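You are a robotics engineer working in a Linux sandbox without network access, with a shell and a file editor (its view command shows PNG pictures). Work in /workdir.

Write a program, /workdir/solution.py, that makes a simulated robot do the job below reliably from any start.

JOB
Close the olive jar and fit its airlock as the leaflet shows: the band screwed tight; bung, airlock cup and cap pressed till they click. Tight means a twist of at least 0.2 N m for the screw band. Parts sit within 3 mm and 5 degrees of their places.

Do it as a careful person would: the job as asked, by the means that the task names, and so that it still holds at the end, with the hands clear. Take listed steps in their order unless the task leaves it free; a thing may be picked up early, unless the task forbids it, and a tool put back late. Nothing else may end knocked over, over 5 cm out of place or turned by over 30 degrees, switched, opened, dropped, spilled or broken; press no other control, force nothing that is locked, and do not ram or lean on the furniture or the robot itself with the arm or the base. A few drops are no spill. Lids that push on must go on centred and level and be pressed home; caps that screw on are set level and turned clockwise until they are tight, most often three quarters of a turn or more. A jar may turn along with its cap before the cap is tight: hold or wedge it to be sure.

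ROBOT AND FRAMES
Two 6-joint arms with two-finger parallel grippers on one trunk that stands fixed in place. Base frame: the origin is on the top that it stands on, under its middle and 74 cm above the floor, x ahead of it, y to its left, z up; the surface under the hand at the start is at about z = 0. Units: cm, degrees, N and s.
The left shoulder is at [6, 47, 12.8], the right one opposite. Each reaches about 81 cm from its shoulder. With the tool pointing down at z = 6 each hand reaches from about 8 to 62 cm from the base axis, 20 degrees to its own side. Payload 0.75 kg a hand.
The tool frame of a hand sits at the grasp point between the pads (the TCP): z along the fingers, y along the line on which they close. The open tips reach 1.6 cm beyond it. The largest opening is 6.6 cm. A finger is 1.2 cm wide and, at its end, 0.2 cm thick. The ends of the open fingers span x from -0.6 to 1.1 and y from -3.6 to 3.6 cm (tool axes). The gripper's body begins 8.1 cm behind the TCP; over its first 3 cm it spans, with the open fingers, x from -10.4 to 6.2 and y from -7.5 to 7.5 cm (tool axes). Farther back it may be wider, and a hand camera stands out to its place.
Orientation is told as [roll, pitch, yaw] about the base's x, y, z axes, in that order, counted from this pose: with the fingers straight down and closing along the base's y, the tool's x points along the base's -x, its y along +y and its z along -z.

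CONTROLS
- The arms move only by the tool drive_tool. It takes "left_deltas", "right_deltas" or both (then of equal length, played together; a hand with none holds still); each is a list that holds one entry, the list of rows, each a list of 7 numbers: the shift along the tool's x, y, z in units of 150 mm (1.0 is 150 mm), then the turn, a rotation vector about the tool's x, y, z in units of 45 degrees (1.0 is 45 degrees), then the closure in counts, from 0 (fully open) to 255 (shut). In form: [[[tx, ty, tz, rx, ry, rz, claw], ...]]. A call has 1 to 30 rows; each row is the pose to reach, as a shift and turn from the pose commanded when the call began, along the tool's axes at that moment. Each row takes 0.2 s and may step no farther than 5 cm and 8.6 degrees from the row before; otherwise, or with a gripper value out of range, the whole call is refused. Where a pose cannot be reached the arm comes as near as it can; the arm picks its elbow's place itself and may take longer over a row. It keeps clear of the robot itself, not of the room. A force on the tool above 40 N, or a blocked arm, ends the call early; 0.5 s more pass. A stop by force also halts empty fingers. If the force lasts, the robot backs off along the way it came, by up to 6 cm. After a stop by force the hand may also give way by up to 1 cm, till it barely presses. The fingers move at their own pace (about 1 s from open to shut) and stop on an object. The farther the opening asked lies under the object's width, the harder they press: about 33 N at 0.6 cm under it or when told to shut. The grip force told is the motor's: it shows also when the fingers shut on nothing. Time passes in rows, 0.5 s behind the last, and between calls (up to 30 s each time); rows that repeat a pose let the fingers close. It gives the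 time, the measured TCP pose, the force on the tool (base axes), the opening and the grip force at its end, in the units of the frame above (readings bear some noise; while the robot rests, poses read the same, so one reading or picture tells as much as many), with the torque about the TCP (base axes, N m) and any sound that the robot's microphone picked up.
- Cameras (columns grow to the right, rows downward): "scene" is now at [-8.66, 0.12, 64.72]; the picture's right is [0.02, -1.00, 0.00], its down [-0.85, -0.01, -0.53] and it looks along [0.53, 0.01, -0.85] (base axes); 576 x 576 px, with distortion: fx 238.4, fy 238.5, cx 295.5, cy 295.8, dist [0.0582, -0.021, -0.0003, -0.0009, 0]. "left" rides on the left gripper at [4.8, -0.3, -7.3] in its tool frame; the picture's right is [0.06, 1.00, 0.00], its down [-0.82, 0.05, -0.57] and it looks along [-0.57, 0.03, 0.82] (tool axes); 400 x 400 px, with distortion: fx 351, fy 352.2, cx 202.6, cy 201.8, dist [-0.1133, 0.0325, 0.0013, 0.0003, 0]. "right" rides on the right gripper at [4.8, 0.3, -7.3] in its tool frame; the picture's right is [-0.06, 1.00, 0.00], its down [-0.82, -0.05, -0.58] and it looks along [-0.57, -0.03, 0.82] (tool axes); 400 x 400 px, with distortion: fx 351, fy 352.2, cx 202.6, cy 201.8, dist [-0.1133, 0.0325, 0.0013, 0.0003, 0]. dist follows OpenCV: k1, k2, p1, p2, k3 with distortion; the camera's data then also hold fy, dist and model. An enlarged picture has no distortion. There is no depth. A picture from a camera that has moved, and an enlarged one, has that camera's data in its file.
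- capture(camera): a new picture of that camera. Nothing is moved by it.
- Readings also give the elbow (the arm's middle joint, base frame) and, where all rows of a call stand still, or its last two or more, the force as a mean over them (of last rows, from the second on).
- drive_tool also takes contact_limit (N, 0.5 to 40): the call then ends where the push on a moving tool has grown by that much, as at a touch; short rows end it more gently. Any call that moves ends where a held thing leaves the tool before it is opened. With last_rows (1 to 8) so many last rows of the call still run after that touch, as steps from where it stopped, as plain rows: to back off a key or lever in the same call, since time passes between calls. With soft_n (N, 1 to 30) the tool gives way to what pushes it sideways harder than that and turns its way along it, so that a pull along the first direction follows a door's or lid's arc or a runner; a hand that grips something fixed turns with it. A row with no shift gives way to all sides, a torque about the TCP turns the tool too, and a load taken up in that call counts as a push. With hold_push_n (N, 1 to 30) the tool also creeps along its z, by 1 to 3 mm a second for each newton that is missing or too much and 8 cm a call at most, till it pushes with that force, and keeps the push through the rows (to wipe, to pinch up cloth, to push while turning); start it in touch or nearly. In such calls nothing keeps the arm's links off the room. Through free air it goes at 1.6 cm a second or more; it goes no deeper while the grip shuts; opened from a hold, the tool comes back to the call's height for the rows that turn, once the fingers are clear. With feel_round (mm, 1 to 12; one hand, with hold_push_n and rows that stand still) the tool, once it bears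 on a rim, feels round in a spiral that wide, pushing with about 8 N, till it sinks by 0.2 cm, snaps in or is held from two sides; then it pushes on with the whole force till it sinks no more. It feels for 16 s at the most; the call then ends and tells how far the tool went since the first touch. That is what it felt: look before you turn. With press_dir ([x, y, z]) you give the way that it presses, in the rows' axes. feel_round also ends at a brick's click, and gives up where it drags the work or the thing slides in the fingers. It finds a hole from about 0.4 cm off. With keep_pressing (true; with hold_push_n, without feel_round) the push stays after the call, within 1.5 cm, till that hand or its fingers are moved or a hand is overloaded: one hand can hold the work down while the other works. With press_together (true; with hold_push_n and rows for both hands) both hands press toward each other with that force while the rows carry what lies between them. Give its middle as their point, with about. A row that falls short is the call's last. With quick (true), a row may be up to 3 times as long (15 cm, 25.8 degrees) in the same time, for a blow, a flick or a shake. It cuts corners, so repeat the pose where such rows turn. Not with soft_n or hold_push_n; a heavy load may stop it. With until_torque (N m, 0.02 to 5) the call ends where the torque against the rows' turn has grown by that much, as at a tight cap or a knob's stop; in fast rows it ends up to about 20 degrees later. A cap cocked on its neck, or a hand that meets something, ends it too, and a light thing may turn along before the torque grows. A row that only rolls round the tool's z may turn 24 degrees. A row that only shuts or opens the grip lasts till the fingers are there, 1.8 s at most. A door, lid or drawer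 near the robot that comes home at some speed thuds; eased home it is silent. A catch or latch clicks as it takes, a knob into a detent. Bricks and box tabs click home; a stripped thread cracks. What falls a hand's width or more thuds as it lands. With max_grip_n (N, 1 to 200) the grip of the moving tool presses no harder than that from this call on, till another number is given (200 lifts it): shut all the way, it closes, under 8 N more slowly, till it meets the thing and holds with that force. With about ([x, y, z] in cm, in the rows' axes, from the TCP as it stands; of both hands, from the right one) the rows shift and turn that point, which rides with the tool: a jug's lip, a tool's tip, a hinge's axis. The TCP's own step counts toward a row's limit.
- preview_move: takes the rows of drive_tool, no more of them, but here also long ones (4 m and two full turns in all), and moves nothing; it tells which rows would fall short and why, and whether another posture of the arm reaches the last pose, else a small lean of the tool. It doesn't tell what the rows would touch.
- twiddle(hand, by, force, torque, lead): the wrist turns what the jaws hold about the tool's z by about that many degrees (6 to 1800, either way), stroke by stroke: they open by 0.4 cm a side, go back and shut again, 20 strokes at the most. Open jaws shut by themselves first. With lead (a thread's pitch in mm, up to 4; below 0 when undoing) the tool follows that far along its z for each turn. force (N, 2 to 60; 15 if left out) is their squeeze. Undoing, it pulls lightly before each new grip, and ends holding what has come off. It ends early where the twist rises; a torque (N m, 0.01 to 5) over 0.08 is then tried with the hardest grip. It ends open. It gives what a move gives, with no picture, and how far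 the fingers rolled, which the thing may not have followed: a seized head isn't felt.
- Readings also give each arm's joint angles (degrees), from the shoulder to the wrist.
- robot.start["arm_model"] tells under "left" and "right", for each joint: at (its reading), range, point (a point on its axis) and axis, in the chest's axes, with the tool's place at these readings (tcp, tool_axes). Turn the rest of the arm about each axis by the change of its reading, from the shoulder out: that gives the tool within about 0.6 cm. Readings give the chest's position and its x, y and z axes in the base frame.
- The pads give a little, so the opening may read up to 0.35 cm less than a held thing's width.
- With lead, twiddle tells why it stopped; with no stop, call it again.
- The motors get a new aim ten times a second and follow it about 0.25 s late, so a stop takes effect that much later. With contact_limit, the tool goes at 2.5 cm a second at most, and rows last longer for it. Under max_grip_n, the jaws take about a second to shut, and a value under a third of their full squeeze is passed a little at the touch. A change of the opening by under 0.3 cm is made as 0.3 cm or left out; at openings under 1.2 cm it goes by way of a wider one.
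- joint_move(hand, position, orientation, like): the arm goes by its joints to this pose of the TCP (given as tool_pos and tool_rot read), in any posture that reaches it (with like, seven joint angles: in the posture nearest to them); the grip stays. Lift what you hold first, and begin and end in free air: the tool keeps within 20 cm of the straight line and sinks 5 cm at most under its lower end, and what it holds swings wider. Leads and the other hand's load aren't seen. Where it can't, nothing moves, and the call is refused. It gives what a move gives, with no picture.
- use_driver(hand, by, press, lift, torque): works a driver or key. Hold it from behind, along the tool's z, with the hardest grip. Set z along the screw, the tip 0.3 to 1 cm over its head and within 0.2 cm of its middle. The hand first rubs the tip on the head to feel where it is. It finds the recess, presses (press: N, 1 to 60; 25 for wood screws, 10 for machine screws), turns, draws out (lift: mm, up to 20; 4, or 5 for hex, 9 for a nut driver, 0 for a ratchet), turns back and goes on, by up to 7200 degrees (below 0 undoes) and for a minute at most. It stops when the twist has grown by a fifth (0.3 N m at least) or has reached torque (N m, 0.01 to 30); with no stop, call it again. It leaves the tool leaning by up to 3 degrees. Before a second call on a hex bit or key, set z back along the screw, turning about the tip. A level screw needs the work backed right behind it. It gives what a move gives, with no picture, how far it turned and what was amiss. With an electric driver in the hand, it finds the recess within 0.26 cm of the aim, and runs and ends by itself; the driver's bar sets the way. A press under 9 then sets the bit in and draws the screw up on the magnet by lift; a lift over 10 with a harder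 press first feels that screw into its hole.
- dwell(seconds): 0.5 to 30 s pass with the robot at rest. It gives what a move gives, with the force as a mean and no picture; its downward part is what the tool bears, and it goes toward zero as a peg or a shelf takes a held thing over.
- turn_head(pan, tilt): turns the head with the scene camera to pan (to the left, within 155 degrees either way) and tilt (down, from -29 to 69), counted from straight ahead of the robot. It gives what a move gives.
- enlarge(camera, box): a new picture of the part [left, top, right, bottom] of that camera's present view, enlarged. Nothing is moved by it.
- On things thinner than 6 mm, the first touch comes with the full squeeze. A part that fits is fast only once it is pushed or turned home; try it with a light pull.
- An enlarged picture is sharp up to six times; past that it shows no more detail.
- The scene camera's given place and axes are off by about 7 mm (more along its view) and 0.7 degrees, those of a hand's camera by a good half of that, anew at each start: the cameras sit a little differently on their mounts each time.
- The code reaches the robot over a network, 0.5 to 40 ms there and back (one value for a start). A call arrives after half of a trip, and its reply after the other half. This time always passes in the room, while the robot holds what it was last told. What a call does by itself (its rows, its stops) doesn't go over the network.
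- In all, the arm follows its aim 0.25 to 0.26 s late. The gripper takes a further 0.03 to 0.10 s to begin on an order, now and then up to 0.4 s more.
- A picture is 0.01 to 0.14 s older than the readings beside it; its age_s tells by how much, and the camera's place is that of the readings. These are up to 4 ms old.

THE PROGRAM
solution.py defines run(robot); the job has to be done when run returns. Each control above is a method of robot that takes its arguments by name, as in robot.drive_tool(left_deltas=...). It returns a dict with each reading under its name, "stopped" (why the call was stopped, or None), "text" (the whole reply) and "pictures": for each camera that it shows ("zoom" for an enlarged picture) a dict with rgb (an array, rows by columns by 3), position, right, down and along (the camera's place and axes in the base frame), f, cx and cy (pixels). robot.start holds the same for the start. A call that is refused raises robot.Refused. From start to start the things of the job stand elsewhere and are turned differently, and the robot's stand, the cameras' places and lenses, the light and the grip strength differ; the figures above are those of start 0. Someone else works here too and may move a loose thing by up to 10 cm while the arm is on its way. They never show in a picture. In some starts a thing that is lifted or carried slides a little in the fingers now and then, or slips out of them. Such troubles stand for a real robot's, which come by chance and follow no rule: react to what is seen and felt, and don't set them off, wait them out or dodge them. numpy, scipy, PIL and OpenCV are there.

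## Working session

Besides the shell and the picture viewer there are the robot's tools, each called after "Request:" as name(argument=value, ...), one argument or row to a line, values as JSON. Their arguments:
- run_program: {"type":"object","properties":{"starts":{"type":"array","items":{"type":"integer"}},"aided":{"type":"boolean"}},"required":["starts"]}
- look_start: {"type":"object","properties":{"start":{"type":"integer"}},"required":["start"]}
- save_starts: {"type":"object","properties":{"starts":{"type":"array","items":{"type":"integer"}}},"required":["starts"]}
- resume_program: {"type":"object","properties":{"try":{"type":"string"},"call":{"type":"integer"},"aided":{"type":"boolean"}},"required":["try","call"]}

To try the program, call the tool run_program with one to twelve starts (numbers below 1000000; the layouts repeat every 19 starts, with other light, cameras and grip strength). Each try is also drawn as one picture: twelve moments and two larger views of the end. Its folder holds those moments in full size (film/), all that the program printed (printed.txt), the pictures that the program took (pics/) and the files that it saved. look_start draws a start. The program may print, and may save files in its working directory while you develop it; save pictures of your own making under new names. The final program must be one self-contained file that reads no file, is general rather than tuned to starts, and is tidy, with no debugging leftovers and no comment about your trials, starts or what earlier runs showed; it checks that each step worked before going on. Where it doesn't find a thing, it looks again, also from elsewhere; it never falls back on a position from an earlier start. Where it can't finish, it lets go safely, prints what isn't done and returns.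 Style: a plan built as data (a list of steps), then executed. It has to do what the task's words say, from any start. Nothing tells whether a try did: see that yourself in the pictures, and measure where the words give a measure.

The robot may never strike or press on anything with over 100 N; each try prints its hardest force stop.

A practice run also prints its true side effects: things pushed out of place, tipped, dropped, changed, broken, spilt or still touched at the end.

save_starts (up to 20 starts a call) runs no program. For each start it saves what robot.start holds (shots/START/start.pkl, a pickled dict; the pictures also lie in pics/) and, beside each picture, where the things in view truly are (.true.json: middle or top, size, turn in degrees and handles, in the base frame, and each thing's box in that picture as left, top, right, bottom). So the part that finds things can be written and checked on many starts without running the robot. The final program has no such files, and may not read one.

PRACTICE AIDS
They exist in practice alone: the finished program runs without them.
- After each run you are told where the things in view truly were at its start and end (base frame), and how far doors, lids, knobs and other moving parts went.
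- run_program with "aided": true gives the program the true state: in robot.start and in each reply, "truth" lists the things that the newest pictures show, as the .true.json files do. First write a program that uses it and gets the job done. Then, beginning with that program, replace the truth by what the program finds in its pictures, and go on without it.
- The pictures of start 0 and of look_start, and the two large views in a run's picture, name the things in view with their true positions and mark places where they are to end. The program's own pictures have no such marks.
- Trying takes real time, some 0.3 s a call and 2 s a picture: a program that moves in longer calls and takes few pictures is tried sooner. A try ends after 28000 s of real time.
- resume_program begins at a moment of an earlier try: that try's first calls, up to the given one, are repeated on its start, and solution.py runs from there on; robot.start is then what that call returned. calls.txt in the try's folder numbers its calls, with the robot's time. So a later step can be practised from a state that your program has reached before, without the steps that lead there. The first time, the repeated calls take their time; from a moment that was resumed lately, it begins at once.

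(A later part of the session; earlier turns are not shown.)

```bash
cd /workdir; sed -n 1,330p src/h_job.py
```

```text
# ---------------------------------------------------------------- the job

IN_VIEW = np.array([-1.0, 0.0, 7.5])    # where in the tool's frame an empty hand has what it looks at
TILTS = range(-40, 51, 5)               # how far the tool can lean just above the table
HOVER = 0.45                            # how far above its entry a part is brought into line
PLACE_LIMIT = 0.27                      # how far from its place a part may end
STROKE, SCREW_PUSH, SCREW_TORQUE, THREAD = 100.0, 10.0, 0.28, 450.0
TROUBLES = 24


def backed(pose, distance):
    """The pose drawn back along the line of sight of the hand's camera."""
    return pose[0] - distance * pose[1] @ (-0.57, 0.0, 0.82), pose[1]


def stack_height(names):
    """How high the jar stands with those parts on it."""
    return max([SHAPES["jar"].height] + [PARTS[name].top for name in names])


def resting(body, slant):
    """The body set on the table at a slant, under where it is."""
    laid = Body(body.parts, SHAPES[body.name].foot_height(slant) * UP, slanted(slant, bearing(body.axis)))
    return laid.moved(flat(body.middle - laid.middle))


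class Job:
    def __init__(self, robot):
        self.link = Link(robot)
        self.hands = self.link.hands
        self.room = Room(self.hands)
        self.hold = None                # how the part in hand is held
        self.clicks = {}                # for each part brought to the jar: the clicks that had been heard till then
        self.descents, self.turned = 0, 0.0
        self.sightings = {}             # where each hand last saw the jar, for their readings differ

    @property
    def jar(self):
        return self.room.things["jar"]

    def seat(self, part):
        return Body(((part.name, 0.0),), self.jar.at(part.seat))

    def stack(self, *names, proud=0.0):
        """The named things as they stand on the jar, the last of them so much above its seat."""
        feet = [(PARTS[name].seat if name in PARTS else 0.0) + proud * (name == names[-1]) for name in names]
        return Body(tuple(zip(names, feet)), self.jar.pos)

    def nearest(self, point):
        return sorted(self.hands, key=lambda hand: np.linalg.norm(hand.shoulder - point))

    # -- choosing hands and grasps

    def grasp(self, hand, part, body, pitch, rise=5.0, spare=3.0, margin=0.0, suit=lambda axes: True):
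        """The best tool axes that suit for holding the part at a pitch where the body is, or None."""
        best, most = None, -np.inf
        first = bearing(body.axis if sideways(body.axis) > 0.02 else body.pos - hand.shoulder)
        for azimuth in first + np.arange(0, 360, 180 if sideways(body.axis) > 0.4 else 15):
            axes = body.frame() @ tool_axes(azimuth, pitch)
            poses = [part.pose(body, axes, clear) for clear in (0.0, rise / 2, rise)]
            if any(hand.inverse(*pose, spare + hand.caution) is None for pose in poses[::-2]):
                continue
            joints = hand.inverse(*poses[0])
            touched = (part.name, None if body.loose else "jar")
            free = min(self.room.clearance(hand, pose, part.gape(body), touched, margin=margin) for pose in poses)
            merit = min(free, 4.0) - 0.005 * abs(joints[5]) - 0.02 * abs(joints[3])
            if free > SAFE and merit > most and suit(axes):
                best, most = axes, merit
        return best

    def lookouts(self, hand, part, axes, margin=0.0):
        """Free poses near the jar from which the camera sees the jar's top past the held part."""
        x, y, z = part.past
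        for at in ((x, y, z), (x, -y, z + 1.0), (x + 1.0, y / 2 + 2.0, z - 2.0), (x + 1.0, -y / 2 - 2.0, z - 2.0)):
            pose = hand.reaching(self.jar.at(self.room.stack_top), axes, at)
            if self.room.clearance(hand, pose, part.width, load=hand.load, margin=margin) > SAFE:
                yield pose

    def ways_to_seat(self, part):
        """Hands, pitches and tool axes with which the part can be set in its place, the best first.

        Ways that stretch an arm count only where there are no others."""
        def way(hand, pitch, spare):
            return hand, pitch, self.grasp(hand, part, self.seat(part), pitch, part.entry - part.seat + 2.0, spare,
                                           suit=lambda axes: any(self.lookouts(hand, part, axes, 0.5)))

        for spare in (4.0, 3.0, 2.0, 1.0, 0.0):
            ways = [way(hand, pitch, spare) for pitch in part.pitches for hand in self.nearest(self.jar.pos)]
            if ways := [found for found in ways if found[2] is not None]:
                return ways
        raise Trouble(f"no hand can reach the place of the {part.name}")

    def free_spots(self, body, slant):
        """Ways to set the body on the table at a slant, clear of everything, the roomiest first."""
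        grid = np.array([(x, y, 0.0) for x in range(10, 47, 5) for y in range(-35, 36, 5)])
        gaps = self.room.gaps(grid, [body.name])
        merit = np.minimum(gaps, 13.0) - 0.04 * np.linalg.norm(grid - body.middle, axis=1)
        for spot in grid[[i for i in np.argsort(-merit) if gaps[i] > 7.0]]:
            for azimuth in range(0, 360, 30 if slant else 360):
                yield resting(replace(body, axis=slanted(90.0, azimuth)), slant).moved_to(spot)

    def way_down(self, part, body, holders, takers=()):
        """How one of the holders, as (hand, pitch), can set the body down: as nearly as usual as may be, and where
        one of the takers can grasp it."""
        usual = SHAPES[part.name].rests[0]
        for slant in range(usual, 181, 5):
            able = [(hand, pitch) for hand, pitch in holders
                    if any(TILTS[0] <= (pitch + side * slant + 180) % 360 - 180 <= TILTS[-1] for side in (1, -1))]
            for spot in self.free_spots(body, slant) if able else ():
                grasps = (self.grasp(hand, part, spot, pitch, spare=4.5, margin=1.0) for hand, pitch in takers)
                if not takers or any(axes is not None for axes in grasps):
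                    for hand, pitch in able[:8]:
                        axes = self.grasp(hand, part, spot, pitch)
                        if axes is not None:
                            return hand, pitch, spot, axes
            if able and takers:
                break
        raise Trouble(f"no hand can bring the {part.name} to a better place")

    def ways_to_lift(self, body, margin):
        """For each hand and pitch with which the body can be taken as it lies: the tool axes."""
        hold = PARTS[body.name].suiting(body)
        pitches = dict.fromkeys((tilt + side * round(body.slant) + 180) % 360 - 180
                                for tilt in sorted(TILTS, key=abs) for side in (1, -1))
        grasps = {(hand, pitch): self.grasp(hand, hold, body, pitch, margin=margin)
                  for pitch in pitches for hand in self.hands}
        return {holder: axes for holder, axes in grasps.items() if axes is not None}

    def way_to_screw(self, part):
        """The hand and the tool axes at the start of a stroke, tilted as little as may be."""
        seat = self.seat(part).moved(part.short * UP)
        for tilt in range(0, 45, 2):
            for hand in self.nearest(seat.pos):
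                ends = [tool_axes(bearing(seat.pos - hand.shoulder) + side * STROKE / 2, tilt) for side in (1, -1)]
                poses = [part.pose(seat, axes, clear) for axes in ends for clear in (0.0, 3.0)]
                if all(hand.inverse(*pose, 1.3 + hand.caution / 2) is not None
                       and self.room.clearance(hand, pose, touched=["jar"]) > SAFE for pose in poses):
                    return hand, ends[0]
        raise Trouble(f"no hand can turn the {part.name}")

    # -- getting about

    def travel(self, hand, goal):
        for other in self.hands:
            if other is not hand:
                self.park(other)
        high = hand.reaching(goal[0] + 2.0 * UP, goal[1])
        hand.play(self.room.route(hand, high) + line(high, (goal[0], high[1]), 0.8))

    def park(self, hand):
        if not hand.parked:
            hand.play(self.room.route(hand, hand.home))

    # -- looking

    def head_charts(self, places):
        """Charts of the whole table and of the parts of it round the places."""
        whole = View(self.link.picture("scene"))
        whole.white = table_white(whole)
        boxes = [frame_round(whole.project([(x, y, 0.0)]), whole.size, 200) for x, y in places]
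        return [Chart(whole)] + [Chart(View(self.link.picture("scene", box), whole.white)) for box in boxes]

    def hand_charts(self, places):
        """Charts of the table round the places, one after the other, as a hand sees it from high above."""
        for place in (np.array([x, y, 0.0]) for x, y in places):
            hand = self.nearest(place)[0]
            way = flat(place - hand.shoulder)
            out = np.clip(sideways(way) - 2.0, 22.0, 42.0)
            tilt = np.degrees(np.arctan2(sideways(way) - out + 5.0, 35.0)) - 23.0
            self.travel(hand, (flat(hand.shoulder) + out * unit(way) + 30.0 * UP, tool_axes(bearing(way), tilt)))
            yield Chart(hand.view())

    def survey(self):
        """Chart the table from the head: the jar, the things in the way and the parts that lie loose."""
        for hand in self.hands:
            self.park(hand)
        whole, *near = self.head_charts([(24.0, y) for y in (0.0, 28.0, -28.0)])
        known = [flat(self.jar.pos)] if self.room.things else []
        nearby = [place + far * heading(a) for place in known for far in (4.5, 9.0) for a in range(0, 360, 40)]
        from_above = (([chart], known) for chart in self.hand_charts([(25, 0), (40, 10), (40, -10)]))
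        for charts, places in chain([([whole, *near], known), ([whole], nearby)], from_above):
            jars = [jar for chart in charts for jar in chart.jars(places) if self.room.on_table(jar.pos, 6.0)]
            if jars:
                break
        else:
            raise Trouble("the jar is not to be seen")
        jar = max(jars, key=lambda body: body.support)
        self.sightings = {hand: pos for hand, pos in self.sightings.items() if sideways(pos - jar.pos) < 2.5}
        holders = [column for chart in near for column in chart.holder() if self.room.on_table(column, 2.0)]
        self.room.fixtures = np.reshape(whole.leaflet() + holders, (-1, 4))
        loose = [body for chart in near for body in chart.parts(PARTS, jar, self.room.stack_top)]
        self.room.things = {"jar": jar, **sorted_out(loose)}

    def find(self, name):
        """Where the part lies; if that is not known, the head looks to the table's ends and the hands all over it."""
        def charts():
            yield from self.head_charts([(x, y) for x in (6.0, 48.0) for y in (30.0, -30.0)])[1:]
            yield from self.hand_charts([1.4 * self.jar.pos[:2], *product((12, 42), (12, -12, 40, -40))])

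        for chart in charts() if name not in self.room.things else ():
            seen = chart.parts(ORDER[ORDER.index(name):], self.jar, self.room.stack_top)
            self.room.things = {**sorted_out(seen), **self.room.things}
            if name in self.room.things:
                break
        if name not in self.room.things:
            raise Trouble(f"the {name} is nowhere to be seen")
        return self.room.things[name]

    @staticmethod
    def sight(hand, body, reach, lean):
        """Measure a body near where it is expected, and what the hand holds, in one picture; gives body and view."""
        points = [spread(body.hull(), 0.8 * reach + 0.2)] + ([spread(hand.held.hull(), 0.5)] if hand.load else [])
        view = hand.view(np.vstack(points))
        held = [hand.refit_load(view)] if hand.load else []
        seen = fit(view, body, reach, min(0.6 * reach, 1.0), lean, held)
        return off_thread(view, seen, lean, held) if body.name == "jar" and reach >= 1.0 else seen, view

    def note_jar(self, hand, stack):
        """Take the jar's place from a sighting of what is stacked on it, and the tool's lean from its axis."""
        self.jar.pos = self.sightings[hand] = hand.level(stack).pos
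        return replace(stack, pos=self.jar.pos, axis=UP)

    def recognise(self, hand, body):
        """A part as a first close look shows it, which may be elsewhere or the other way round than was thought."""
        seen, view = self.sight(hand, body, 3.0, 4.0 if body.loose and not body.upset else 5.0)
        if sideways(seen.axis) > 0.5:
            hinge = unit(np.cross(UP, seen.axis))
            guesses = [seen.moved(0.0, turn(about * UP) @ turn(dip * hinge)) for about in (0, 180) for dip in (0, 7, -7)]
            seen = max((fit(view, guess, 2.5, 0.7, 4.0) for guess in guesses),
                       key=lambda found: found.credit + 3.0 * fill(view, found))
        elif body.loose and seen.detail < 0.5:
            flipped = fit(view, seen.moved(0.0, turn((180.0, 0.0, 0.0))), 1.5, 1.0, 4.0)
            seen = flipped if flipped.credit > seen.credit + 0.1 else seen
        if body.loose and (seen.support < 0.75 or seen.detail < 0.5):
            charted = Chart(hand.view()).parts([body.name], self.jar, self.room.stack_top)
            sightings = [(seen, view)] + [self.sight(hand, other, 1.5, 4.0) for other in charted]
            seen = max(sightings, key=lambda s: s[0].credit + fill(s[1], s[0]) + 0.1 * (s[0] is seen))[0]
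        return confirmed(seen, 0.55)

    def hover(self, hand, body, pose_over, within):
        """Look and move until the hand waits at its pose over the body; gives the body as last seen."""
        for reach in (1.2, 0.6, 0.6, 0.6):
            hand.settle(*pose_over(body), within / 2)
            body = confirmed(self.sight(hand, body, reach, 1.0)[0])
            if sideways(pose_over(body)[0] - hand.pos) < within:
                break
        return body

    def gauge(self, hand, part):
        """The part as it is on the jar, how far that is from its seat and how far from upright.

        What it sits on is measured in the same picture, if that shows well; a part that then seems to be
        under its seat is nearer to the camera than it seems."""
        body, stack = hand.held or self.seat(part), self.stack(*part.sits_on)
        view = hand.view(np.vstack([spread(body.hull(), 0.8 if hand.load else 1.5), spread(stack.hull(), 0.5)]))
        if hand.load:
            body = hand.refit_load(view, [stack])
        else:
            raised = body.moved((part.entry - part.seat) * UP)
            guesses = [body, raised] + [raised.moved(0.0, turn(20.0 * heading(a))) for a in range(0, 360, 90)]
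            body = best_fit(view, guesses, 0.8, 12.0, [stack])
            body.support *= fill(view, body, [stack]) > 0.4
        seen = fit(view, stack, 0.5, 0.3, 0.5, [body])
        if seen.support > 0.7 and fill(view, seen, [body]) > 0.7:
            stack, ray = seen, body.middle - view.eye
            body = body.moved(ray * max(stack.at(part.seat)[2] - body.pos[2], 0.0) / min(ray[2], -1.0))
        return body, body.pos - stack.at(part.seat), angle(body.axis, stack.axis)

    def come_over(self, part):
        """Have an empty hand look down on a part's place on the jar from close by."""
        hand = min(self.hands, key=lambda near: np.linalg.norm(near.pos - self.jar.at(part.top)))
        if hand.axes[2, 2] < -0.8 and np.linalg.norm(hand.pos - self.jar.at(part.top)) < 10.0:
            hand.stroke(*hand.pose)
            return hand
        hand = self.nearest(self.jar.pos)[0]
        self.jar.pos, height = self.sightings.get(hand, self.jar.pos), max(part.top, self.room.stack_top)
        axes = hand.reaching(self.jar.at(height + 8.0), tool_axes(bearing(self.jar.pos - hand.shoulder), 15.0))[1]
        self.travel(hand, hand.reaching(self.jar.at(height), axes, IN_VIEW))
        for reach in (2.5, 0.8):
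            seen, view = self.sight(hand, self.stack(*part.sits_on, part.name), reach, 0.05)
            if seen.support < 0.6:
                stacks = (self.stack(*part.sits_on, part.name, proud=0.9), self.stack(*part.sits_on))
                raised, bare = (fit(view, stack, reach, 1.0, 0.05) for stack in stacks)
                seen = max(seen, raised, bare, key=lambda stack: stack.support - 0.15 * (stack is bare))
            self.note_jar(hand, confirmed(seen, 0.25))
            if reach > 1.0:
                hand.settle(self.jar.at(height + 4.0), axes, 0.3)
        return hand

    def in_place(self, part):
        """Whether the part is where it belongs; if it lies askew on the jar, the room is told so."""
        body, miss, slant = self.gauge(self.come_over(part), part)
        if body.support > 0.5:
            if miss[2] < part.proud and sideways(miss) < part.astray and slant < part.askew:
                return True
            self.room.things.setdefault(part.name, body)
        return False

    # -- handling a part

    def take(self, hand, part, axes):
        """Pick the part up and give it as it lay; gives None if it lies otherwise than was thought."""
        body = self.room.things[part.name]
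        rise = body.hull()[:, 2].max() - body.at(part.pinch)[2] + part.bite + 0.7
        hand.claw = 255.0 * (1 - part.gape(body) / FULL_OPENING)
        looks = [hand.reaching(body.at(part.pinch), axes, share * IN_VIEW + (rise - 1.5) * UP) for share in (1, 0.7, 0.4)]
        self.travel(hand, max(looks, key=lambda pose: min(self.room.clearance(hand, pose), SAFE)))
        usual = body.loose and not body.upset
        for reach in (None, 1.0, 0.6, 0.6, 0.6):
            before = body
            body = self.sight(hand, body, reach, reach if usual else 5.0)[0] if reach else self.recognise(hand, body)
            if angle(body.axis, before.axis) > 25.0 or sideways(body.middle - before.middle) > 3.0:
                rest = min(SHAPES[part.name].rests, key=lambda slant: abs(slant - body.slant))
                self.room.things[part.name] = resting(body, rest) if body.loose else body
                return None
            self.room.things[part.name] = body = hand.level(confirmed(body)) if usual else confirmed(body)
            if sideways(body.axis) > 0.5:
                axes = turn((bearing(body.axis) - bearing(before.axis)) * UP) @ axes
            goal = part.pose(body, axes)[0]
            if reach and sideways(goal - hand.pos) < 0.13 and np.linalg.norm(turn_vector(axes @ hand.axes.T)) < 2.0:
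                break
            hand.stroke(*part.pose(body, axes, rise))
        hand.shift(goal + 0.15 * UP - hand.pos, 0.6)
        hand.grip(0.0, part.force)
        if hand.opening < 0.5 * part.width - 0.2:
            raise Trouble(f"the fingers have missed the {part.name}")
        hand.held, self.hold = body, part
        del self.room.things[part.name]
```

```bash
cd /workdir; sed -n 330,600p src/h_job.py
```

```text
        del self.room.things[part.name]
        hand.shift(5.0 * UP)
        hand.refit_load(hand.view(spread(hand.held.hull(), 0.9)))
        return body

    @staticmethod
    def carrying(hand, body, axes, clear=0.0):
        """The pose near the given axes that brings the held part to where the body is, raised by clear."""
        axes = turn(swing(axes @ hand.load.axis, body.axis)) @ axes
        return body.pos - axes @ hand.load.pos + clear * UP, axes

    def set_down(self, hand, part, spot, axes):
        """Put the held part on the table; a flat one that comes down on its edge is drawn along until it lies."""
        pos, axes = self.carrying(hand, spot, axes)
        self.travel(hand, (pos + 4.0 * UP, axes))
        hand.settle(pos + 1.5 * UP, axes, 0.5)
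        shape, way = SHAPES[part.name], [(pos - 0.8 * UP, axes)]
        if shape.radius > 0.75 * shape.height and 20.0 < spot.slant < 115.0:
            back = -heading(bearing(spot.axis))
            sink = shape.foot_height(spot.slant) + part.pinch * (spot.axis[2] - 1.0) - 0.3
            way = [(pos + 0.7 * UP, axes), (pos + 2.5 * back - 0.7 * UP, axes),
                   (pos + 4.0 * back - sink * UP, turn(swing(axes[:, 2], -UP) / 2) @ axes)]
        for pose in way:
            for _ in range(2):
                if not hand.play(line(hand.pose, pose, 0.3), contact_limit=8.0)["stopped"] or hand.pos[2] < pos[2] + 0.7:
                    break
        self.room.things[part.name] = resting(hand.held, spot.slant)
        hand.let_go(2.2)
        hand.shift(6.0 * UP)

    def relay(self, wanted):
        """Bring a part nearer to being seated: right way up, or within reach of a hand that can seat it.

        If no hand can get at it, a part that lies in the way is moved, or else the fingers go in very close."""
        neighbours = [(other, 0.0) for name, other in self.room.things.items() if name in PARTS and other.loose
                      and 0.0 < sideways(other.middle - wanted.middle) < 8.0]
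        for body, margin in [(wanted, 0.0), *neighbours, (wanted, -0.6), (wanted, -1.3)]:
            if grasps := self.ways_to_lift(body, margin):
                break
        else:
            raise Trouble(f"no hand can get at the {wanted.name}")
        hold = PARTS[body.name].suiting(body)
        takers = [] if body.upset else [way[:2] for way in self.ways_to_seat(hold)[:6]]
        hand, pitch, spot, axes = self.way_down(hold, body, grasps, takers)
        if lay := self.take(hand, hold, grasps[hand, pitch]):
            table = lay.loose * (lay.pos[2] - resting(lay, lay.slant).pos[2])
            self.set_down(hand, hold, spot.moved(table * UP), axes)
            if body.upset:
                self.survey()

    def fetch(self, part):
        """Take the part with a grasp that can seat it, by way of other places if need be; gives hand and axes."""
        for _ in range(7):
            body = self.find(part.name)
            ways = [] if body.upset else self.ways_to_seat(part)
            ways = ((hand, self.grasp(hand, part, body, pitch), axes) for hand, pitch, axes in ways)
            hand, axes, seat_axes = next((way for way in ways if way[1] is not None), (None, None, None))
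            if not hand:
                self.relay(body)
            elif self.take(hand, part, axes):
                return hand, seat_axes
        raise Trouble(f"no grasp can seat the {part.name}")

    def approach(self, hand, part, axes):
        """Bring the held part near the jar and find the jar's top; a doubtful sighting calls for another."""
        self.jar.pos = self.sightings.get(hand, self.jar.pos)
        for pose in self.lookouts(hand, part, axes):
            self.travel(hand, pose)
            seen = self.sight(hand, self.stack(*part.sits_on), 3.0, 1.5)[0]
            if seen.support > 0.55:
                expected, self.jar.pos = self.jar.pos, hand.level(seen).pos
                if seen.support > 0.75 or np.linalg.norm(self.jar.pos - expected) < 2.0:
                    return
        raise Trouble(f"the place of the {part.name} is not to be seen")

    def align(self, hand, part, axes, bias):
        """Bring the held part into line just above its entry, less a bias; gives how far it is above its seat."""
        stack = self.stack(*part.sits_on)
        hand.settle(*backed(self.carrying(hand, stack, axes, part.entry + part.look[0]), part.look[1]), 0.2)
        stack, view = self.sight(hand, stack, 1.0, 1.5)
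        mate = refine(view, replace(confirmed(stack), parts=stack.parts[-1:]), 0.05,
                      [hand.held, replace(stack, parts=stack.parts[:-1])][:len(stack.parts)], (0.3, 0.3, 0.01))
        offset = np.clip(flat(mate.pos - stack.pos), -0.15, 0.15) - bias
        stack = hand.level(stack)
        for within in np.linspace(0.07, 0.16, 7):
            hand.settle(*self.carrying(hand, stack.moved(offset), axes, part.entry + HOVER), 0.05)
            stack = self.note_jar(hand, confirmed(self.sight(hand, stack, 0.4, 0.1)[0], 0.4))
            miss = hand.held.pos - stack.at(part.seat) - offset
            if sideways(miss) < within:
                break
        if sideways(miss) > 0.5:
            raise Trouble(f"the {part.name} does not come into line with its place")
        return miss[2]

    def insert(self, part):
        """Fetch a part, lower it into its place and let go of it; where it catches on a rim it is lifted again."""
        hand, axes = self.fetch(part)
        self.clicks[part.name] = self.link.clicks
        self.room.stack_top = stack_height(ORDER[:ORDER.index(part.name)])
        self.approach(hand, part, axes)
        grasp, bias, dither = hand.load, np.zeros(3), np.zeros(3)
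        for _ in range(6):
            self.descents += 1
            hand.bear_down(self.align(hand, part, axes, bias + dither) - part.short, part.push)
            _, miss, slant = self.gauge(hand, part)
            hand.ease()
            if miss[2] > part.proud and part.feel:
                hand.feel(part.feel)
                _, miss, slant = self.gauge(hand, part)
            if miss[2] < part.proud and sideways(miss) < part.play and slant < part.askew + 5.0:
                hand.let_go(part.release)
                self.room.stack_top = max(self.room.stack_top, part.top)
                hand.shift((self.jar.at(self.room.stack_top)[2] + 1.5 - hand.fingers().middle[2]) * UP, 0.8)
                return
            if miss[2] < part.proud:
                bias += 0.7 * flat(miss)
            else:
                dither = 0.09 * heading(137.5 * self.descents)
            hand.shift((part.entry + 1.5 - part.seat - miss[2]) * UP, 0.8)
            if angle(grasp.axis, hand.load.axis) > 20.0 or (hand.load.pos - grasp.pos) @ grasp.axis > 0.7:
                break
        raise Trouble(f"the {part.name} does not go into its place")

    def press(self, hand, body, spot, opening, force, drag=None):
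        """Press with the finger tips on a spot, told in the body's frame, and drag it if told how.

        Gives whether the tips stayed on the spot."""
        axes = hand.axes

        def pose_over(target, clear=1.5):
            return target.pos + target.frame() @ spot + clear * UP - FINGER_TIP * axes[:, 2], axes

        hand.grip(opening)
        body = self.hover(hand, body, pose_over, 0.12)
        hand.bear_down(hand.pos[2] - pose_over(body, -0.2)[0][2], force)
        stayed = hand.pos[2] > pose_over(body, -0.6)[0][2]
        if drag:
            drag()
        hand.ease()
        hand.shift(2.0 * UP, 0.8)
        hand.stroke(*pose_over(body, 2.5))
        return stayed

    # -- the steps of the plan

    def put(self, part):
        """Set a part in its place, unless it is there."""
        if part.name not in self.clicks or part.name in self.room.things or not self.in_place(part):
            self.turned = 0.0
            self.insert(part)
            if not self.in_place(part):
                raise Trouble(f"the {part.name} does not lie in its place")

    def flatten(self, part):
        """Press a part down, then again where it stands high; where it rides on the rim it is dragged off it."""
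        hand, top = self.come_over(part), SHAPES[part.name].height * UP
        self.press(hand, self.seat(part), top, part.tips, 12.0)
        for force in (8.0, 10.0, 12.0, 14.0, None):
            body, _, slant = self.gauge(hand, part)
            if confirmed(body) and slant < (1.5 if force else 3.0):
                return
            if force:
                low = unit(flat(body.axis))
                drag = partial(hand.shift, 0.05 * force * low, 0.1) if slant > 4.5 else None
                self.press(hand, body, top - part.aside * low, 0.0, force, drag)
                hand.grip(part.tips)
        self.room.things[part.name] = body
        self.insert(part)
        raise Trouble(f"the {part.name} had to be set in anew")

    def centre(self, part):
        """Drag a part that hangs off the axis towards it; little of it shows, so the hand aims by what it hangs in."""
        hand, stack = self.come_over(part), self.stack(*part.sits_on)
        for limit in np.linspace(0.7 * PLACE_LIMIT, PLACE_LIMIT, 8):
            stack, view = self.sight(hand, stack, 0.6, 1.5)
            seat = Body(((part.name, 0.0),), confirmed(stack).at(part.seat), stack.axis)
            miss = flat(confirmed(fit(view, seat, 0.6, 0.05, 0.05, [stack])).pos - seat.pos)
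            if sideways(miss) < limit:
                return
            stack = self.note_jar(hand, stack)
            low_corner = 0.5 * np.tanh(-20.0 * hand.axes[2, 0]) * hand.axes[:, 0]
            self.press(hand, stack, part.top * UP + miss / 2 - low_corner, 0.0, 1.0, partial(hand.nudge, -miss))
        raise Trouble(f"the {part.name} hangs off the axis")

    def click(self, part):
        """Press a part until its click is heard, harder after each press that did not slide off."""
        force, top = 8.0, SHAPES[part.name].height * UP
        while self.link.clicks == self.clicks[part.name]:
            if force > 26.0:
                raise Trouble(f"the {part.name} does not click")
            force += 3.5 if self.press(self.come_over(part), self.seat(part), top, part.tips, force) else 1.0

    def screw(self, part):
        """Turn the band clockwise, stroke by stroke, pressing the jar on the table so that it stays put.

        It is tight when it has gone down its thread and a fresh stroke meets the torque at once."""
        hand, axes = self.way_to_screw(part)
        self.jar.pos = self.sightings.get(hand, self.jar.pos)
        body = self.seat(part).moved(part.short * UP)
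        hand.claw = 0.0
        self.travel(hand, hand.reaching(body.middle, axes, IN_VIEW))
        body = hand.level(confirmed(self.sight(hand, body, 2.5, 3.0)[0]))
        for _ in range(10):
            hand.play(line(hand.pose, part.pose(body, axes, 3.0), 3.0))
            body = self.hover(hand, body, lambda band: part.pose(band, axes, 2.2), 0.15)
            hand.bear_down(hand.pos[2] - part.pose(body, axes)[0][2])
            hand.grip(0.0)
            hand.bear_down(0.0, SCREW_PUSH)
            went, stopped = hand.twist(body.at(part.pinch), STROKE, SCREW_TORQUE)
            self.turned += went
            hand.ease()
            hand.grip(FULL_OPENING)
            hand.shift(3.0 * UP, 0.8)
            if stopped and went < 20.0 and self.turned > THREAD:
                return
        raise Trouble(f"the {part.name} does not get tight")

    # -- running the plan

    def withdraw(self):
        """Get the hands clear and empty."""
        for hand in self.hands:
            if not hand.parked and self.room.things:
                hand.retreat()
            if hand.load:
                pitch = round(np.degrees(np.arctan2(-hand.load.axis[0], -hand.load.axis[2])))
                self.set_down(hand, self.hold, *self.way_down(self.hold, hand.held, [(hand, pitch)])[2:])

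    def start_afresh(self, plan, step):
        """Chart the table anew; gives the step that puts the part now due, or an earlier one that has come off."""
        self.withdraw()
        self.survey()
        for hand in self.hands:
            if not hand.calibrated:
                hand.calibrate()
        due = ORDER.index(plan[step][1])
        while due and ORDER[due - 1] in self.room.things and not self.in_place(PARTS[ORDER[due - 1]]):
            due -= 1
        return plan.index(("put", ORDER[due]))

    def execute(self, plan):
        """Work through the steps, starting afresh after each trouble; gives those that are not done."""
        step = 0
        for _ in range(TROUBLES):
            try:
                step = self.start_afresh(plan, step)
                for action, name in plan[step:]:
                    getattr(self, action)(PARTS[name])
                    step += 1
                break
            except Trouble as trouble:
                print(f"{' '.join(plan[step])}: {trouble}")
        for _ in range(4):
            try:
                self.withdraw()
                for hand in self.hands:
                    self.park(hand)
                break
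            except Trouble as trouble:
                print(f"withdrawing: {trouble}")
        return plan[step:]


def run(robot):
    left = Job(robot).execute(PLAN)
    print("not done: " + ", ".join(" ".join(step) for step in left) if left else "done")
```

```bash
cd /workdir; cat src/e_arm.py src/f_room.py
```

```text
# ---------------------------------------------------------------- the arms

TOOL_DOWN = np.diag([-1.0, 1.0, -1.0])
UPPER_ARM, FOREARM, HAND_LENGTH, WRIST_REACH = np.array([6.0, 0.0, 30.0]), 30.0, 20.0, 60.3
JOINT_LOW = np.array([-173.0, -102.0, 20.0, -173.0, 5.0, -173.0])
JOINT_HIGH = np.array([173.0, 68.0, 172.0, 173.0, 124.0, 173.0])
JOINT_SLACK = np.array([1.1, 2.8, 1.7, 1.5, 1.5, 1.5])
JOINT_STIFFNESS = np.array([43.0, 265.0, 227.0, 10.0, 37.0, 10.0])
SHOULDER, ELBOW = 1, 2
FULL_OPENING = 6.6


class Trouble(Exception):
    """Something did not go as it should."""


def confirmed(body, least=0.5):
    if body.support < least:
        raise Trouble(f"the {body.name} is not where it was expected")
    return body


def tool_axes(azimuth, tilt):
    """Fingers down, leaning by tilt towards the azimuth; they close across it, the camera trails."""
    return turn((0, 0, azimuth)) @ turn((0, -tilt, 0)) @ TOOL_DOWN


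def frame_round(pixels, size, least):
    """A square box inside the picture that holds the pixels."""
    low, high = np.clip(pixels.min(0), 0, size), np.clip(pixels.max(0), 0, size)
    side = int(np.clip((high - low).max(), least, size.min()))
    corner = np.clip((low + high - side) / 2, 0, size - side).astype(int)
    return [int(v) for v in (*corner, *(corner + side))]


class Arm:
    """Kinematics of one arm; lean is how the tool truly stands against its reading, in the arm's plane."""

    def __init__(self, side, shoulder):
        self.side, self.shoulder = side, np.array(shoulder, float)
        self.sense = -1.0 if side == "left" else 1.0
        self.lean = np.zeros(3)
        self.caution = 0.0              # more room that plans leave it, once it has fallen short of a pose

    def fall_short(self):
        self.caution = min(self.caution + 1.0, 3.0)
        raise Trouble(f"the {self.side} arm does not reach its goal")

    def plane(self, pos):
        return turn((0, 0, bearing(pos - self.shoulder)))

    def lean_at(self, pos):
        return turn(self.plane(pos) @ self.lean)

    def chain(self, q):
        """Elbow, wrist, TCP, tool axes and the six joint axes."""
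        waist = turn((0, 0, self.sense * q[0]))
        elbow = self.shoulder + waist @ turn((0, q[1], 0)) @ UPPER_ARM
        forearm = waist @ turn((0, q[1] + q[2], 0)) @ turn((0, 0, self.sense * q[3]))
        wrist = elbow + FOREARM * forearm[:, 2]
        axes = forearm @ turn((0, q[4], 0)) @ turn((0, 0, self.sense * q[5]))
        hinges = [self.sense * UP, waist[:, 1], waist[:, 1], self.sense * forearm[:, 2], forearm[:, 1],
                  self.sense * axes[:, 2]]
        tcp = wrist + HAND_LENGTH * axes[:, 2]
        return elbow, wrist, tcp, self.lean_at(tcp) @ axes, np.array(hinges)

    def forward(self, q):
        return self.chain(q)[2:4]

    def jacobian(self, q):
        """Shift (cm) and turn (degrees) of the TCP for a degree of each joint."""
        elbow, wrist, tcp, _, hinges = self.chain(q)
        pivots = np.array([self.shoulder, self.shoulder, elbow, wrist, wrist, wrist])
        return np.column_stack([np.radians(np.cross(hinges, tcp - pivots)), hinges]).T

    def reach(self, pos, axes):
        """From the shoulder to the wrist, as the readings have it."""
        return pos - HAND_LENGTH * self.lean_at(pos).T @ axes[:, 2] - self.shoulder

    def inverse(self, pos, axes, spare=0.0):
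        """Joint angles with the elbow up, or None unless the pose is in reach with so many cm to spare."""
        reach, axes = self.reach(pos, axes), self.lean_at(pos).T @ axes
        upper, distance = np.linalg.norm(UPPER_ARM), np.linalg.norm(reach)
        if not 5.0 < distance < WRIST_REACH - spare:
            return None
        crook = angle(UP, UPPER_ARM)
        bend = np.degrees(np.arccos((distance ** 2 - upper ** 2 - FOREARM ** 2) / (2 * upper * FOREARM)))
        lift = np.degrees(np.arccos((distance ** 2 + upper ** 2 - FOREARM ** 2) / (2 * upper * distance)))
        q = [self.sense * bearing(reach), angle(UP, reach) - lift - crook, bend + crook]
        rest = (turn((0, 0, bearing(reach))) @ turn((0, q[1] + q[2], 0))).T @ axes
        q += [self.sense * bearing(rest[:, 2]), angle(UP, rest[:, 2]), self.sense * bearing(rest[2] * (-1, 1, 0))]
        q, margin = np.array(q), min(3 * spare, 7.0)
        return q if np.all((q >= JOINT_LOW + margin) & (q <= JOINT_HIGH - margin)) else None

    def drawn_in(self, pos, axes, spare):
        """The pose, shifted level towards the shoulder if it is not in reach with so many cm to spare."""
        reach = self.reach(pos, axes)
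        most = np.sqrt(max((WRIST_REACH - spare) ** 2 - reach[2] ** 2, 0.0))
        return pos - max(sideways(reach) - most, 0.0) * unit(flat(reach)), axes

    def glide(self, pose, point, step, count, resting):
        """Poses that shift and turn a point of the tool by equal steps, as well as may be with some joints at rest.

        The big joints have so much friction that they would not follow small changes anyway."""
        q, poses = self.inverse(*pose), []
        if q is None:
            self.fall_short()
        lever, moving = (point - pose[0]) @ pose[1], np.delete(np.arange(6), resting)
        for _ in range(4 * count):
            axes, jacobian = self.forward(q)[1], self.jacobian(q)
            jacobian[:3] += np.radians(np.cross(jacobian[3:].T, axes @ lever).T)
            weight = np.diag([1.0, 1.0, 1.0 if len(moving) > 4 else 0.0, 0.0, 0.0, 0.0])
            weight[3:, 3:] = 0.1 * (np.eye(3) - 0.95 * np.outer(axes[:, 1], axes[:, 1]))
            q[moving] += np.linalg.lstsq(weight @ jacobian[:, moving], weight @ step / 4, rcond=1e-4)[0]
            poses.append(self.forward(q))
        return poses[3::4]

    def reaching(self, point, axes, at=(0.0, 0.0, 0.0)):
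        """A pose that has the point at that place of the tool's frame, tilted as little as the arm needs."""
        for tilt in sorted(range(-30, 64, 3), key=abs):
            tilted = turn(-tilt * self.plane(point)[:, 1]) @ axes
            if self.inverse(point - tilted @ at, tilted, 2.5) is not None:
                return point - tilted @ at, tilted
        return point - axes @ at, axes


def line(start, goal, step):
    """Poses along the straight way between two poses."""
    shift, rotation = goal[0] - start[0], turn_vector(goal[1] @ start[1].T)
    count = int(max(np.linalg.norm(shift) / step, np.linalg.norm(rotation) / min(7.0, 5 * step))) + 1
    return [(start[0] + shift * k / count, turn(rotation * k / count) @ start[1]) for k in range(1, count + 1)]


class Hand(Arm):
    """One arm with its gripper and camera; load is what it holds, in the tool's frame."""

    def __init__(self, link, side):
        start = link.robot.start
        super().__init__(side, np.add(start["arm_model"][side]["point"][1], start["chest position"]))
        self.link, self.claw, self.load = link, 0.0, None
        self.strain = np.zeros(6)
        self.camera = View(start["pictures"][side])
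        self.camera.eye = (self.camera.eye - self.pos) @ self.axes
        self.camera.axes = self.axes.T @ self.camera.axes
        self.mount, self.calibrated = np.zeros(3), False
        rest = flat(self.shoulder) + (22.0, 4.0 * self.sense, 32.0)
        self.home = rest, tool_axes(bearing(rest - self.shoulder), 0.0)

    def reading(self, name):
        return self.link.state[f"{self.side}_{name}"]

    @property
    def pos(self):
        return np.array(self.reading("tool_pos"), float)

    @property
    def read_axes(self):
        return Rotation.from_euler("xyz", self.reading("tool_rot"), degrees=True).as_matrix() @ TOOL_DOWN

    @property
    def axes(self):
        return self.lean_at(self.pos) @ self.read_axes

    @property
    def pose(self):
        return self.pos, self.axes

    @property
    def joints(self):
        return np.delete(np.array(self.reading("joint angles"), float), 2)

    @property
    def opening(self):
        return float(self.reading("grip_width"))

    @property
    def parked(self):
        return np.linalg.norm(self.pos - self.home[0]) < 4.0

    @property
    def held(self):
        return self.load and self.load.moved(self.pos, self.axes, np.zeros(3))

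    @held.setter
    def held(self, body):
        self.load = body and body.moved(-self.pos, self.axes.T, self.pos)

    # -- moving

    def play(self, poses, **options):
        """Run through poses, told against the present reading; gives the last reply.

        The arm is never stretched out fully, for its elbow could swing through and stay there."""
        now, *reaches = (np.linalg.norm(self.reach(*pose)) for pose in (self.pose, *poses))
        if max(reaches) > max(now + 0.1, WRIST_REACH - 0.6):
            self.fall_short()
        poses = [(self.pos, self.read_axes)] + [(pos, self.lean_at(pos).T @ axes) for pos, axes in poses]
        for first in range(0, len(poses) - 1, 30):
            pos, axes = poses[first]
            rows = [[*(axes.T @ (p - pos) / 15.0), *(turn_vector(axes.T @ a) / 45.0), self.claw]
                    for p, a in poses[first + 1:first + 31]]
            reply = self.link.call("drive_tool", **{self.side + "_deltas": [np.array(rows).tolist()]}, **options)
            if reply["stopped"]:
                self.strain[:] = 0.0
                if "left the tool" in reply["stopped"]:
                    self.load = None
                    raise Trouble(f"the {self.side} hand has lost what it held")
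                if not {"contact_limit", "until_torque", "feel_round"} & set(options):
                    raise Trouble(f"the {self.side} arm {reply['stopped']}")
                break
            if "out of reach" in reply["text"]:
                self.fall_short()
        return reply

    def shift(self, shift, step=1.5, **options):
        return self.play(line(self.pose, (self.pos + shift, self.axes), step), **options)

    def stroke(self, pos, axes):
        """Come down on a pose with every joint sliding the same way each time, so that friction repeats."""
        q = self.inverse(pos, axes)
        jacobian = self.jacobian(self.joints if q is None else q)
        way = np.where(np.linalg.lstsq(jacobian, np.r_[-UP, 0, 0, 0], rcond=1e-3)[0] < -0.5, -1.0, 1.0)
        way[SHOULDER] = 1.0
        way[3] = -1.0 if jacobian[:3, 0] @ jacobian[:3, 3] > 0 else 1.0
        back = -jacobian @ (way * JOINT_SLACK)
        high = self.drawn_in(pos + flat(back[:3]) + max(back[2], 2.0) * UP, turn(back[3:]) @ axes, 1.5)
        self.play(line(self.pose, high, 2.5) + [high] + line(high, (pos, axes), 0.8))

    def settle(self, pos, axes, within):
        """Stroke until the reading is that near to the pose, sideways."""
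        for _ in range(6):
            self.stroke(pos, axes)
            if sideways(pos - self.pos) < within and abs(pos[2] - self.pos[2]) < 0.5:
                break
            within *= 1.15

    def bear_down(self, depth, force=0.0):
        """Go straight down, then wind up the soft joints just so that they push straight down with a force."""
        down, count = np.r_[-UP, 0, 0, 0], int(abs(depth) / 0.35) + 1
        rising = np.linalg.lstsq(self.jacobian(self.joints), down, rcond=1e-3)[0][SHOULDER] < 0
        point = self.held.middle if self.load else self.fingers().middle
        way = self.glide(self.pose, point, down * depth / count, count, [SHOULDER] if rising else [])
        q = self.inverse(*way[-1])
        q = self.joints if q is None else q
        torque = np.degrees(self.jacobian(q)[2]) / 100.0 * -force
        aim = q + np.degrees(torque / JOINT_STIFFNESS)
        self.play(way + line(way[-1], self.forward(aim), 0.5))
        self.strain += aim - self.joints

    def nudge(self, shift):
        """Shift the tool by a few mm, adding to the command until the joints' friction gives way."""
        goal = self.pos + shift
        for _ in range(8):
            if (goal - self.pos) @ unit(shift) > 0.04:
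                self.shift(0.6 * flat(goal - self.pos), 0.1)

    def feel(self, width):
        """Push down lightly and feel round in a spiral of so many mm until the tool sinks."""
        self.play([self.pose] * 2, hold_push_n=5.0, feel_round=width, press_dir=(-UP @ self.read_axes).tolist())

    def twist(self, point, degrees, torque):
        """Turn clockwise about a point, up to a torque; gives how far it went."""
        before = bearing(self.axes[:, 1])
        way = self.glide(self.pose, point, np.r_[0, 0, 0, -UP * degrees / 30], 30, [SHOULDER, ELBOW])
        stopped = self.play(way, until_torque=torque)["stopped"]
        return (before - bearing(self.axes[:, 1]) + 90.0) % 360.0 - 90.0, bool(stopped)

    def ease(self):
        """Take back what the command has gone beyond the touch."""
        pos, axes = self.forward(self.joints - self.strain)
        self.strain[:] = 0.0
        self.play(line(self.pose, self.drawn_in(pos + 0.3 * UP, axes, 1.0), 0.8))

    def retreat(self):
        """Get clear of whatever the hand is at, as well as the arm can."""
        with suppress(Trouble):
            if not self.load:
                self.let_go(0.6)
        with suppress(Trouble):
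            self.ease()
        with suppress(Trouble):
            rise = np.clip(35.0 - self.pos[2], 0.0, 4.0) * UP
            self.play(line(self.pose, self.reaching(*self.drawn_in(self.pos + rise, self.axes, 2.6)), 1.5))

    def grip(self, opening, force=200.0):
        self.claw = float(np.clip(255.0 * (1 - opening / FULL_OPENING), 0, 255))
        self.play([self.pose] * 2, max_grip_n=force)

    def let_go(self, by):
        self.load = None
        self.grip(min(self.opening + by, FULL_OPENING))

    # -- looking

    def fingers(self):
        return Fingers(self.pos, self.axes, self.opening)

    def view(self, points=None):
        """A picture from the hand, enlarged round the given points."""
        box = None
        if points is not None:
            box = frame_round(self.camera.project((points - self.pos) @ self.axes - self.mount), self.camera.size, 100)
        view = View(self.link.picture(self.side, box), self.camera.white)
        lean = self.lean_at(self.pos)
        view.eye = self.pos + lean @ (view.eye - self.pos) + self.axes @ self.mount
        view.axes = lean @ view.axes
        view.fingers = self.fingers().shadows(view)
        return view

    def calibrate(self):
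        """Learn the camera's colour cast from the table, and its true place from the open fingers."""
        view = self.view()
        self.camera.white = view.white = table_white(view)
        found = fit(view, self.fingers(), 1.8, 2.5, 0.5)
        if found.support > 0.6:
            self.mount -= (found.pos - self.pos) @ self.axes
        self.calibrated = True

    def refit_load(self, view, others=()):
        """Measure anew how the part sits in the fingers, in which it may have given way, slid or swung."""
        pads, hinge = self.pos + (FINGER_TIP - 0.4) * self.axes[:, 2], self.axes[:, 1]
        ovals, bulge = SHAPES[self.load.name].ovals, np.cross(hinge, self.held.axis)
        if len(ovals) > 1:
            give = 0.55 * np.outer(bulge, bulge) - np.outer(hinge, hinge)
            shapes = [replace(self.held, squash=np.eye(3) + oval * give) for oval in ovals]
            self.held = max(shapes, key=lambda body: fit(view, body, 0.7, 0.5, 3.0, others).support)
        guesses = [self.held.moved(0.0, turn(swung * hinge), pads) for swung in (0, 13, -13, 26, -26, 40, -40)]
        body = best_fit(view, guesses, 0.7, 8.0, others)
        if np.linalg.norm(body.middle - self.held.middle) > 2.5:
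            raise Trouble(f"the {body.name} is not in the {self.side} hand")
        self.held = confirmed(body, 0.35 if fill(view, body, others) > 0.8 else 0.55)
        return self.held

    def level(self, body):
        """Learn the tool's lean from a body that is known to rest as usual; gives the body set right."""
        correction = swing(body.axis, slanted(SHAPES[body.parts[0][0]].rests[0], bearing(body.axis)))
        self.lean += correction @ self.plane(self.pos)
        return body.moved(0.0, turn(correction), self.pos)


class Link:
    """The robot, with its latest readings."""

    def __init__(self, robot):
        self.robot, self.state, self.clicks = robot, dict(robot.start), 0
        self.hands = [Hand(self, side) for side in ("left", "right")]

    def call(self, name, **arguments):
        try:
            reply = getattr(self.robot, name)(**arguments)
        except self.robot.Refused as refusal:
            raise Trouble(f"the robot refused: {refusal}") from refusal
        self.state.update(reply)
        self.clicks += any(text.startswith("heard") and "snap" in text for text in reply["text"].splitlines())
        return reply

    def picture(self, camera, box=None):
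        if box is None:
            return self.call("capture", camera=camera)["pictures"][camera]
        return self.call("enlarge", camera=camera, box=box)["pictures"]["zoom"]


# ---------------------------------------------------------------- the room

def block(*spans):
    """Points that fill a box."""
    lines = [np.linspace(low, high, int((high - low) / 3.0) + 2) for low, high in spans]
    return np.stack(np.meshgrid(*lines), -1).reshape(-1, 3)


GRIPPER_BODY = np.vstack([block((-3.5, 3.5), (-7.5, 7.5), (-13.5, -8.1)), block((-10.4, -4), (-2.5, 2.5), (-13, -8.1)),
                          block((3, 6.4), (-1.6, 1.6), (-11, -6.5)), block((-3, 3), (-3.5, 3.5), (-23, -15))])
SAFE = 2.2


class Room:
    """What stands on the table; obstacles are upright columns, as rows of x, y, radius and top."""

    def __init__(self, hands):
        self.things, self.fixtures, self.stack_top = {}, np.zeros((0, 4)), 16.5
        self.robot = np.array([(0, 0, 6, 3), (0, 0, 2.8, 70)]
                              + [(*hand.shoulder[:2], *size) for hand in hands for size in ((10, 2), (8, 20))])

    def on_table(self, point, radius):
        """Whether a thing of that radius can stand there."""
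        apart = np.linalg.norm(self.robot[:, :2] - point[:2], axis=1) - self.robot[:, 2]
        return bool(apart.min() > radius and -8.0 < point[0] < 62.0 and abs(point[1]) < 58.0)

    def columns(self, without, caution):
        rows = []
        for name, body in self.things.items():
            if name in without:
                continue
            if name == "jar":
                rows += [(*body.pos[:2], *size) for size in ((5.75, 12.5), (4.6, 14.2), (3.0, self.stack_top))]
            else:
                low, high = body.span
                top = np.ptp(body.hull()[:, 2]) if body.loose else body.hull()[:, 2].max()
                rows += [(*body.at(z)[:2], body.radius, top) for z in (low + 0.5, (low + high) / 2, high - 0.5)]
        return np.vstack([self.robot + (0, 0, caution, 0), self.fixtures, np.reshape(rows, (-1, 4))])

    def gaps(self, points, without=(), caution=0.0):
        """The distance from each point to the nearest obstacle."""
        columns = self.columns(without, caution)
        aside = np.linalg.norm(points[:, None, :2] - columns[:, :2], axis=2) - columns[:, 2]
        above = points[:, 2:] - columns[:, 3]
        return np.where((aside > 0) & (above > 0), np.hypot(aside, above), np.maximum(aside, above)).min(1)

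    def clearance(self, hand, pose, opening=FULL_OPENING, touched=(), load=None, sag=0.0, margin=0.0):
        """How freely the arm stands at a pose, SAFE being just enough; the fingers may touch some things."""
        q = hand.inverse(*pose)
        if q is None:
            return -np.inf
        elbow, wrist = hand.chain(q)[:2]
        pose = (pose[0] - sag * UP, pose[1])
        body = pose[0] + GRIPPER_BODY @ pose[1].T
        fingers = Fingers(*pose, opening)
        ends = [fingers.corner(side, x, 1, back) for side in (1, -1) for x in (1, -1) for back in (0, 1.5, 3, 5, 7)]
        if load is not None:
            ends += list(pose[0] + load.hull() @ pose[1].T)
        things = min(self.gaps(body, (), hand.caution).min(), self.gaps(np.array(ends), touched).min() + 1.5,
                     self.gaps(np.linspace(elbow, wrist, 8)).min() - 3.5)
        return min(things - margin, 2 * body[:, 2].min() - 0.6)

    def route(self, hand, goal):
        """A free way for the hand: up, over by its joints, if need be drawn in to its shoulder, and down."""
        def freedom(poses, sag=0.0):
            return min(self.clearance(hand, pose, hand.opening, load=hand.load, sag=sag) for pose in poses)

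        best, most = None, -np.inf
        for drawn, level in product((0.0, 7.0), (10.0, 16.0, 22.0, 27.0, 32.0, 37.0)):
            ends = [hand.reaching(pos + max(level - pos[2], 0.0) * UP, axes) for pos, axes in (hand.pose, goal)]
            via = [(pos + drawn * unit(flat(hand.shoulder - pos)), axes) for pos, axes in ends]
            stops = [hand.inverse(*pose) for pose in (ends[0], *via, ends[1])]
            if any(q is None for q in stops):
                continue
            joints = [q for a, b in zip(stops, stops[1:]) for q in np.linspace(a, b, int(np.abs(b - a).max() / 1.5) + 2)]
            over = [ends[0], *thinned([hand.forward(q) for q in joints]), ends[1]]
            up, down = line(hand.pose, ends[0], 3.0), line(ends[1], goal, 3.0)
            rising = freedom(up)
            free = min(freedom(over, 3.5), freedom(down), SAFE if rising >= freedom([hand.pose]) - 0.3 else rising)
            if free > most + 0.1 * drawn:
                best, most = up + over + down, free
            if most > SAFE - 0.5:
                break
        if most < 0.0:
            raise Trouble(f"there is no free way for the {hand.side} arm")
        return best


def thinned(poses):
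    """As few of the poses as the robot's longest step allows."""
    kept = [poses[0]]
    for pose, following in zip(poses[1:], poses[2:]):
        if np.linalg.norm(following[0] - kept[-1][0]) > 4.2 or np.linalg.norm(turn_vector(following[1] @ kept[-1][1].T)) > 8:
            kept.append(pose)
    return kept[1:] + poses[-1:]
```

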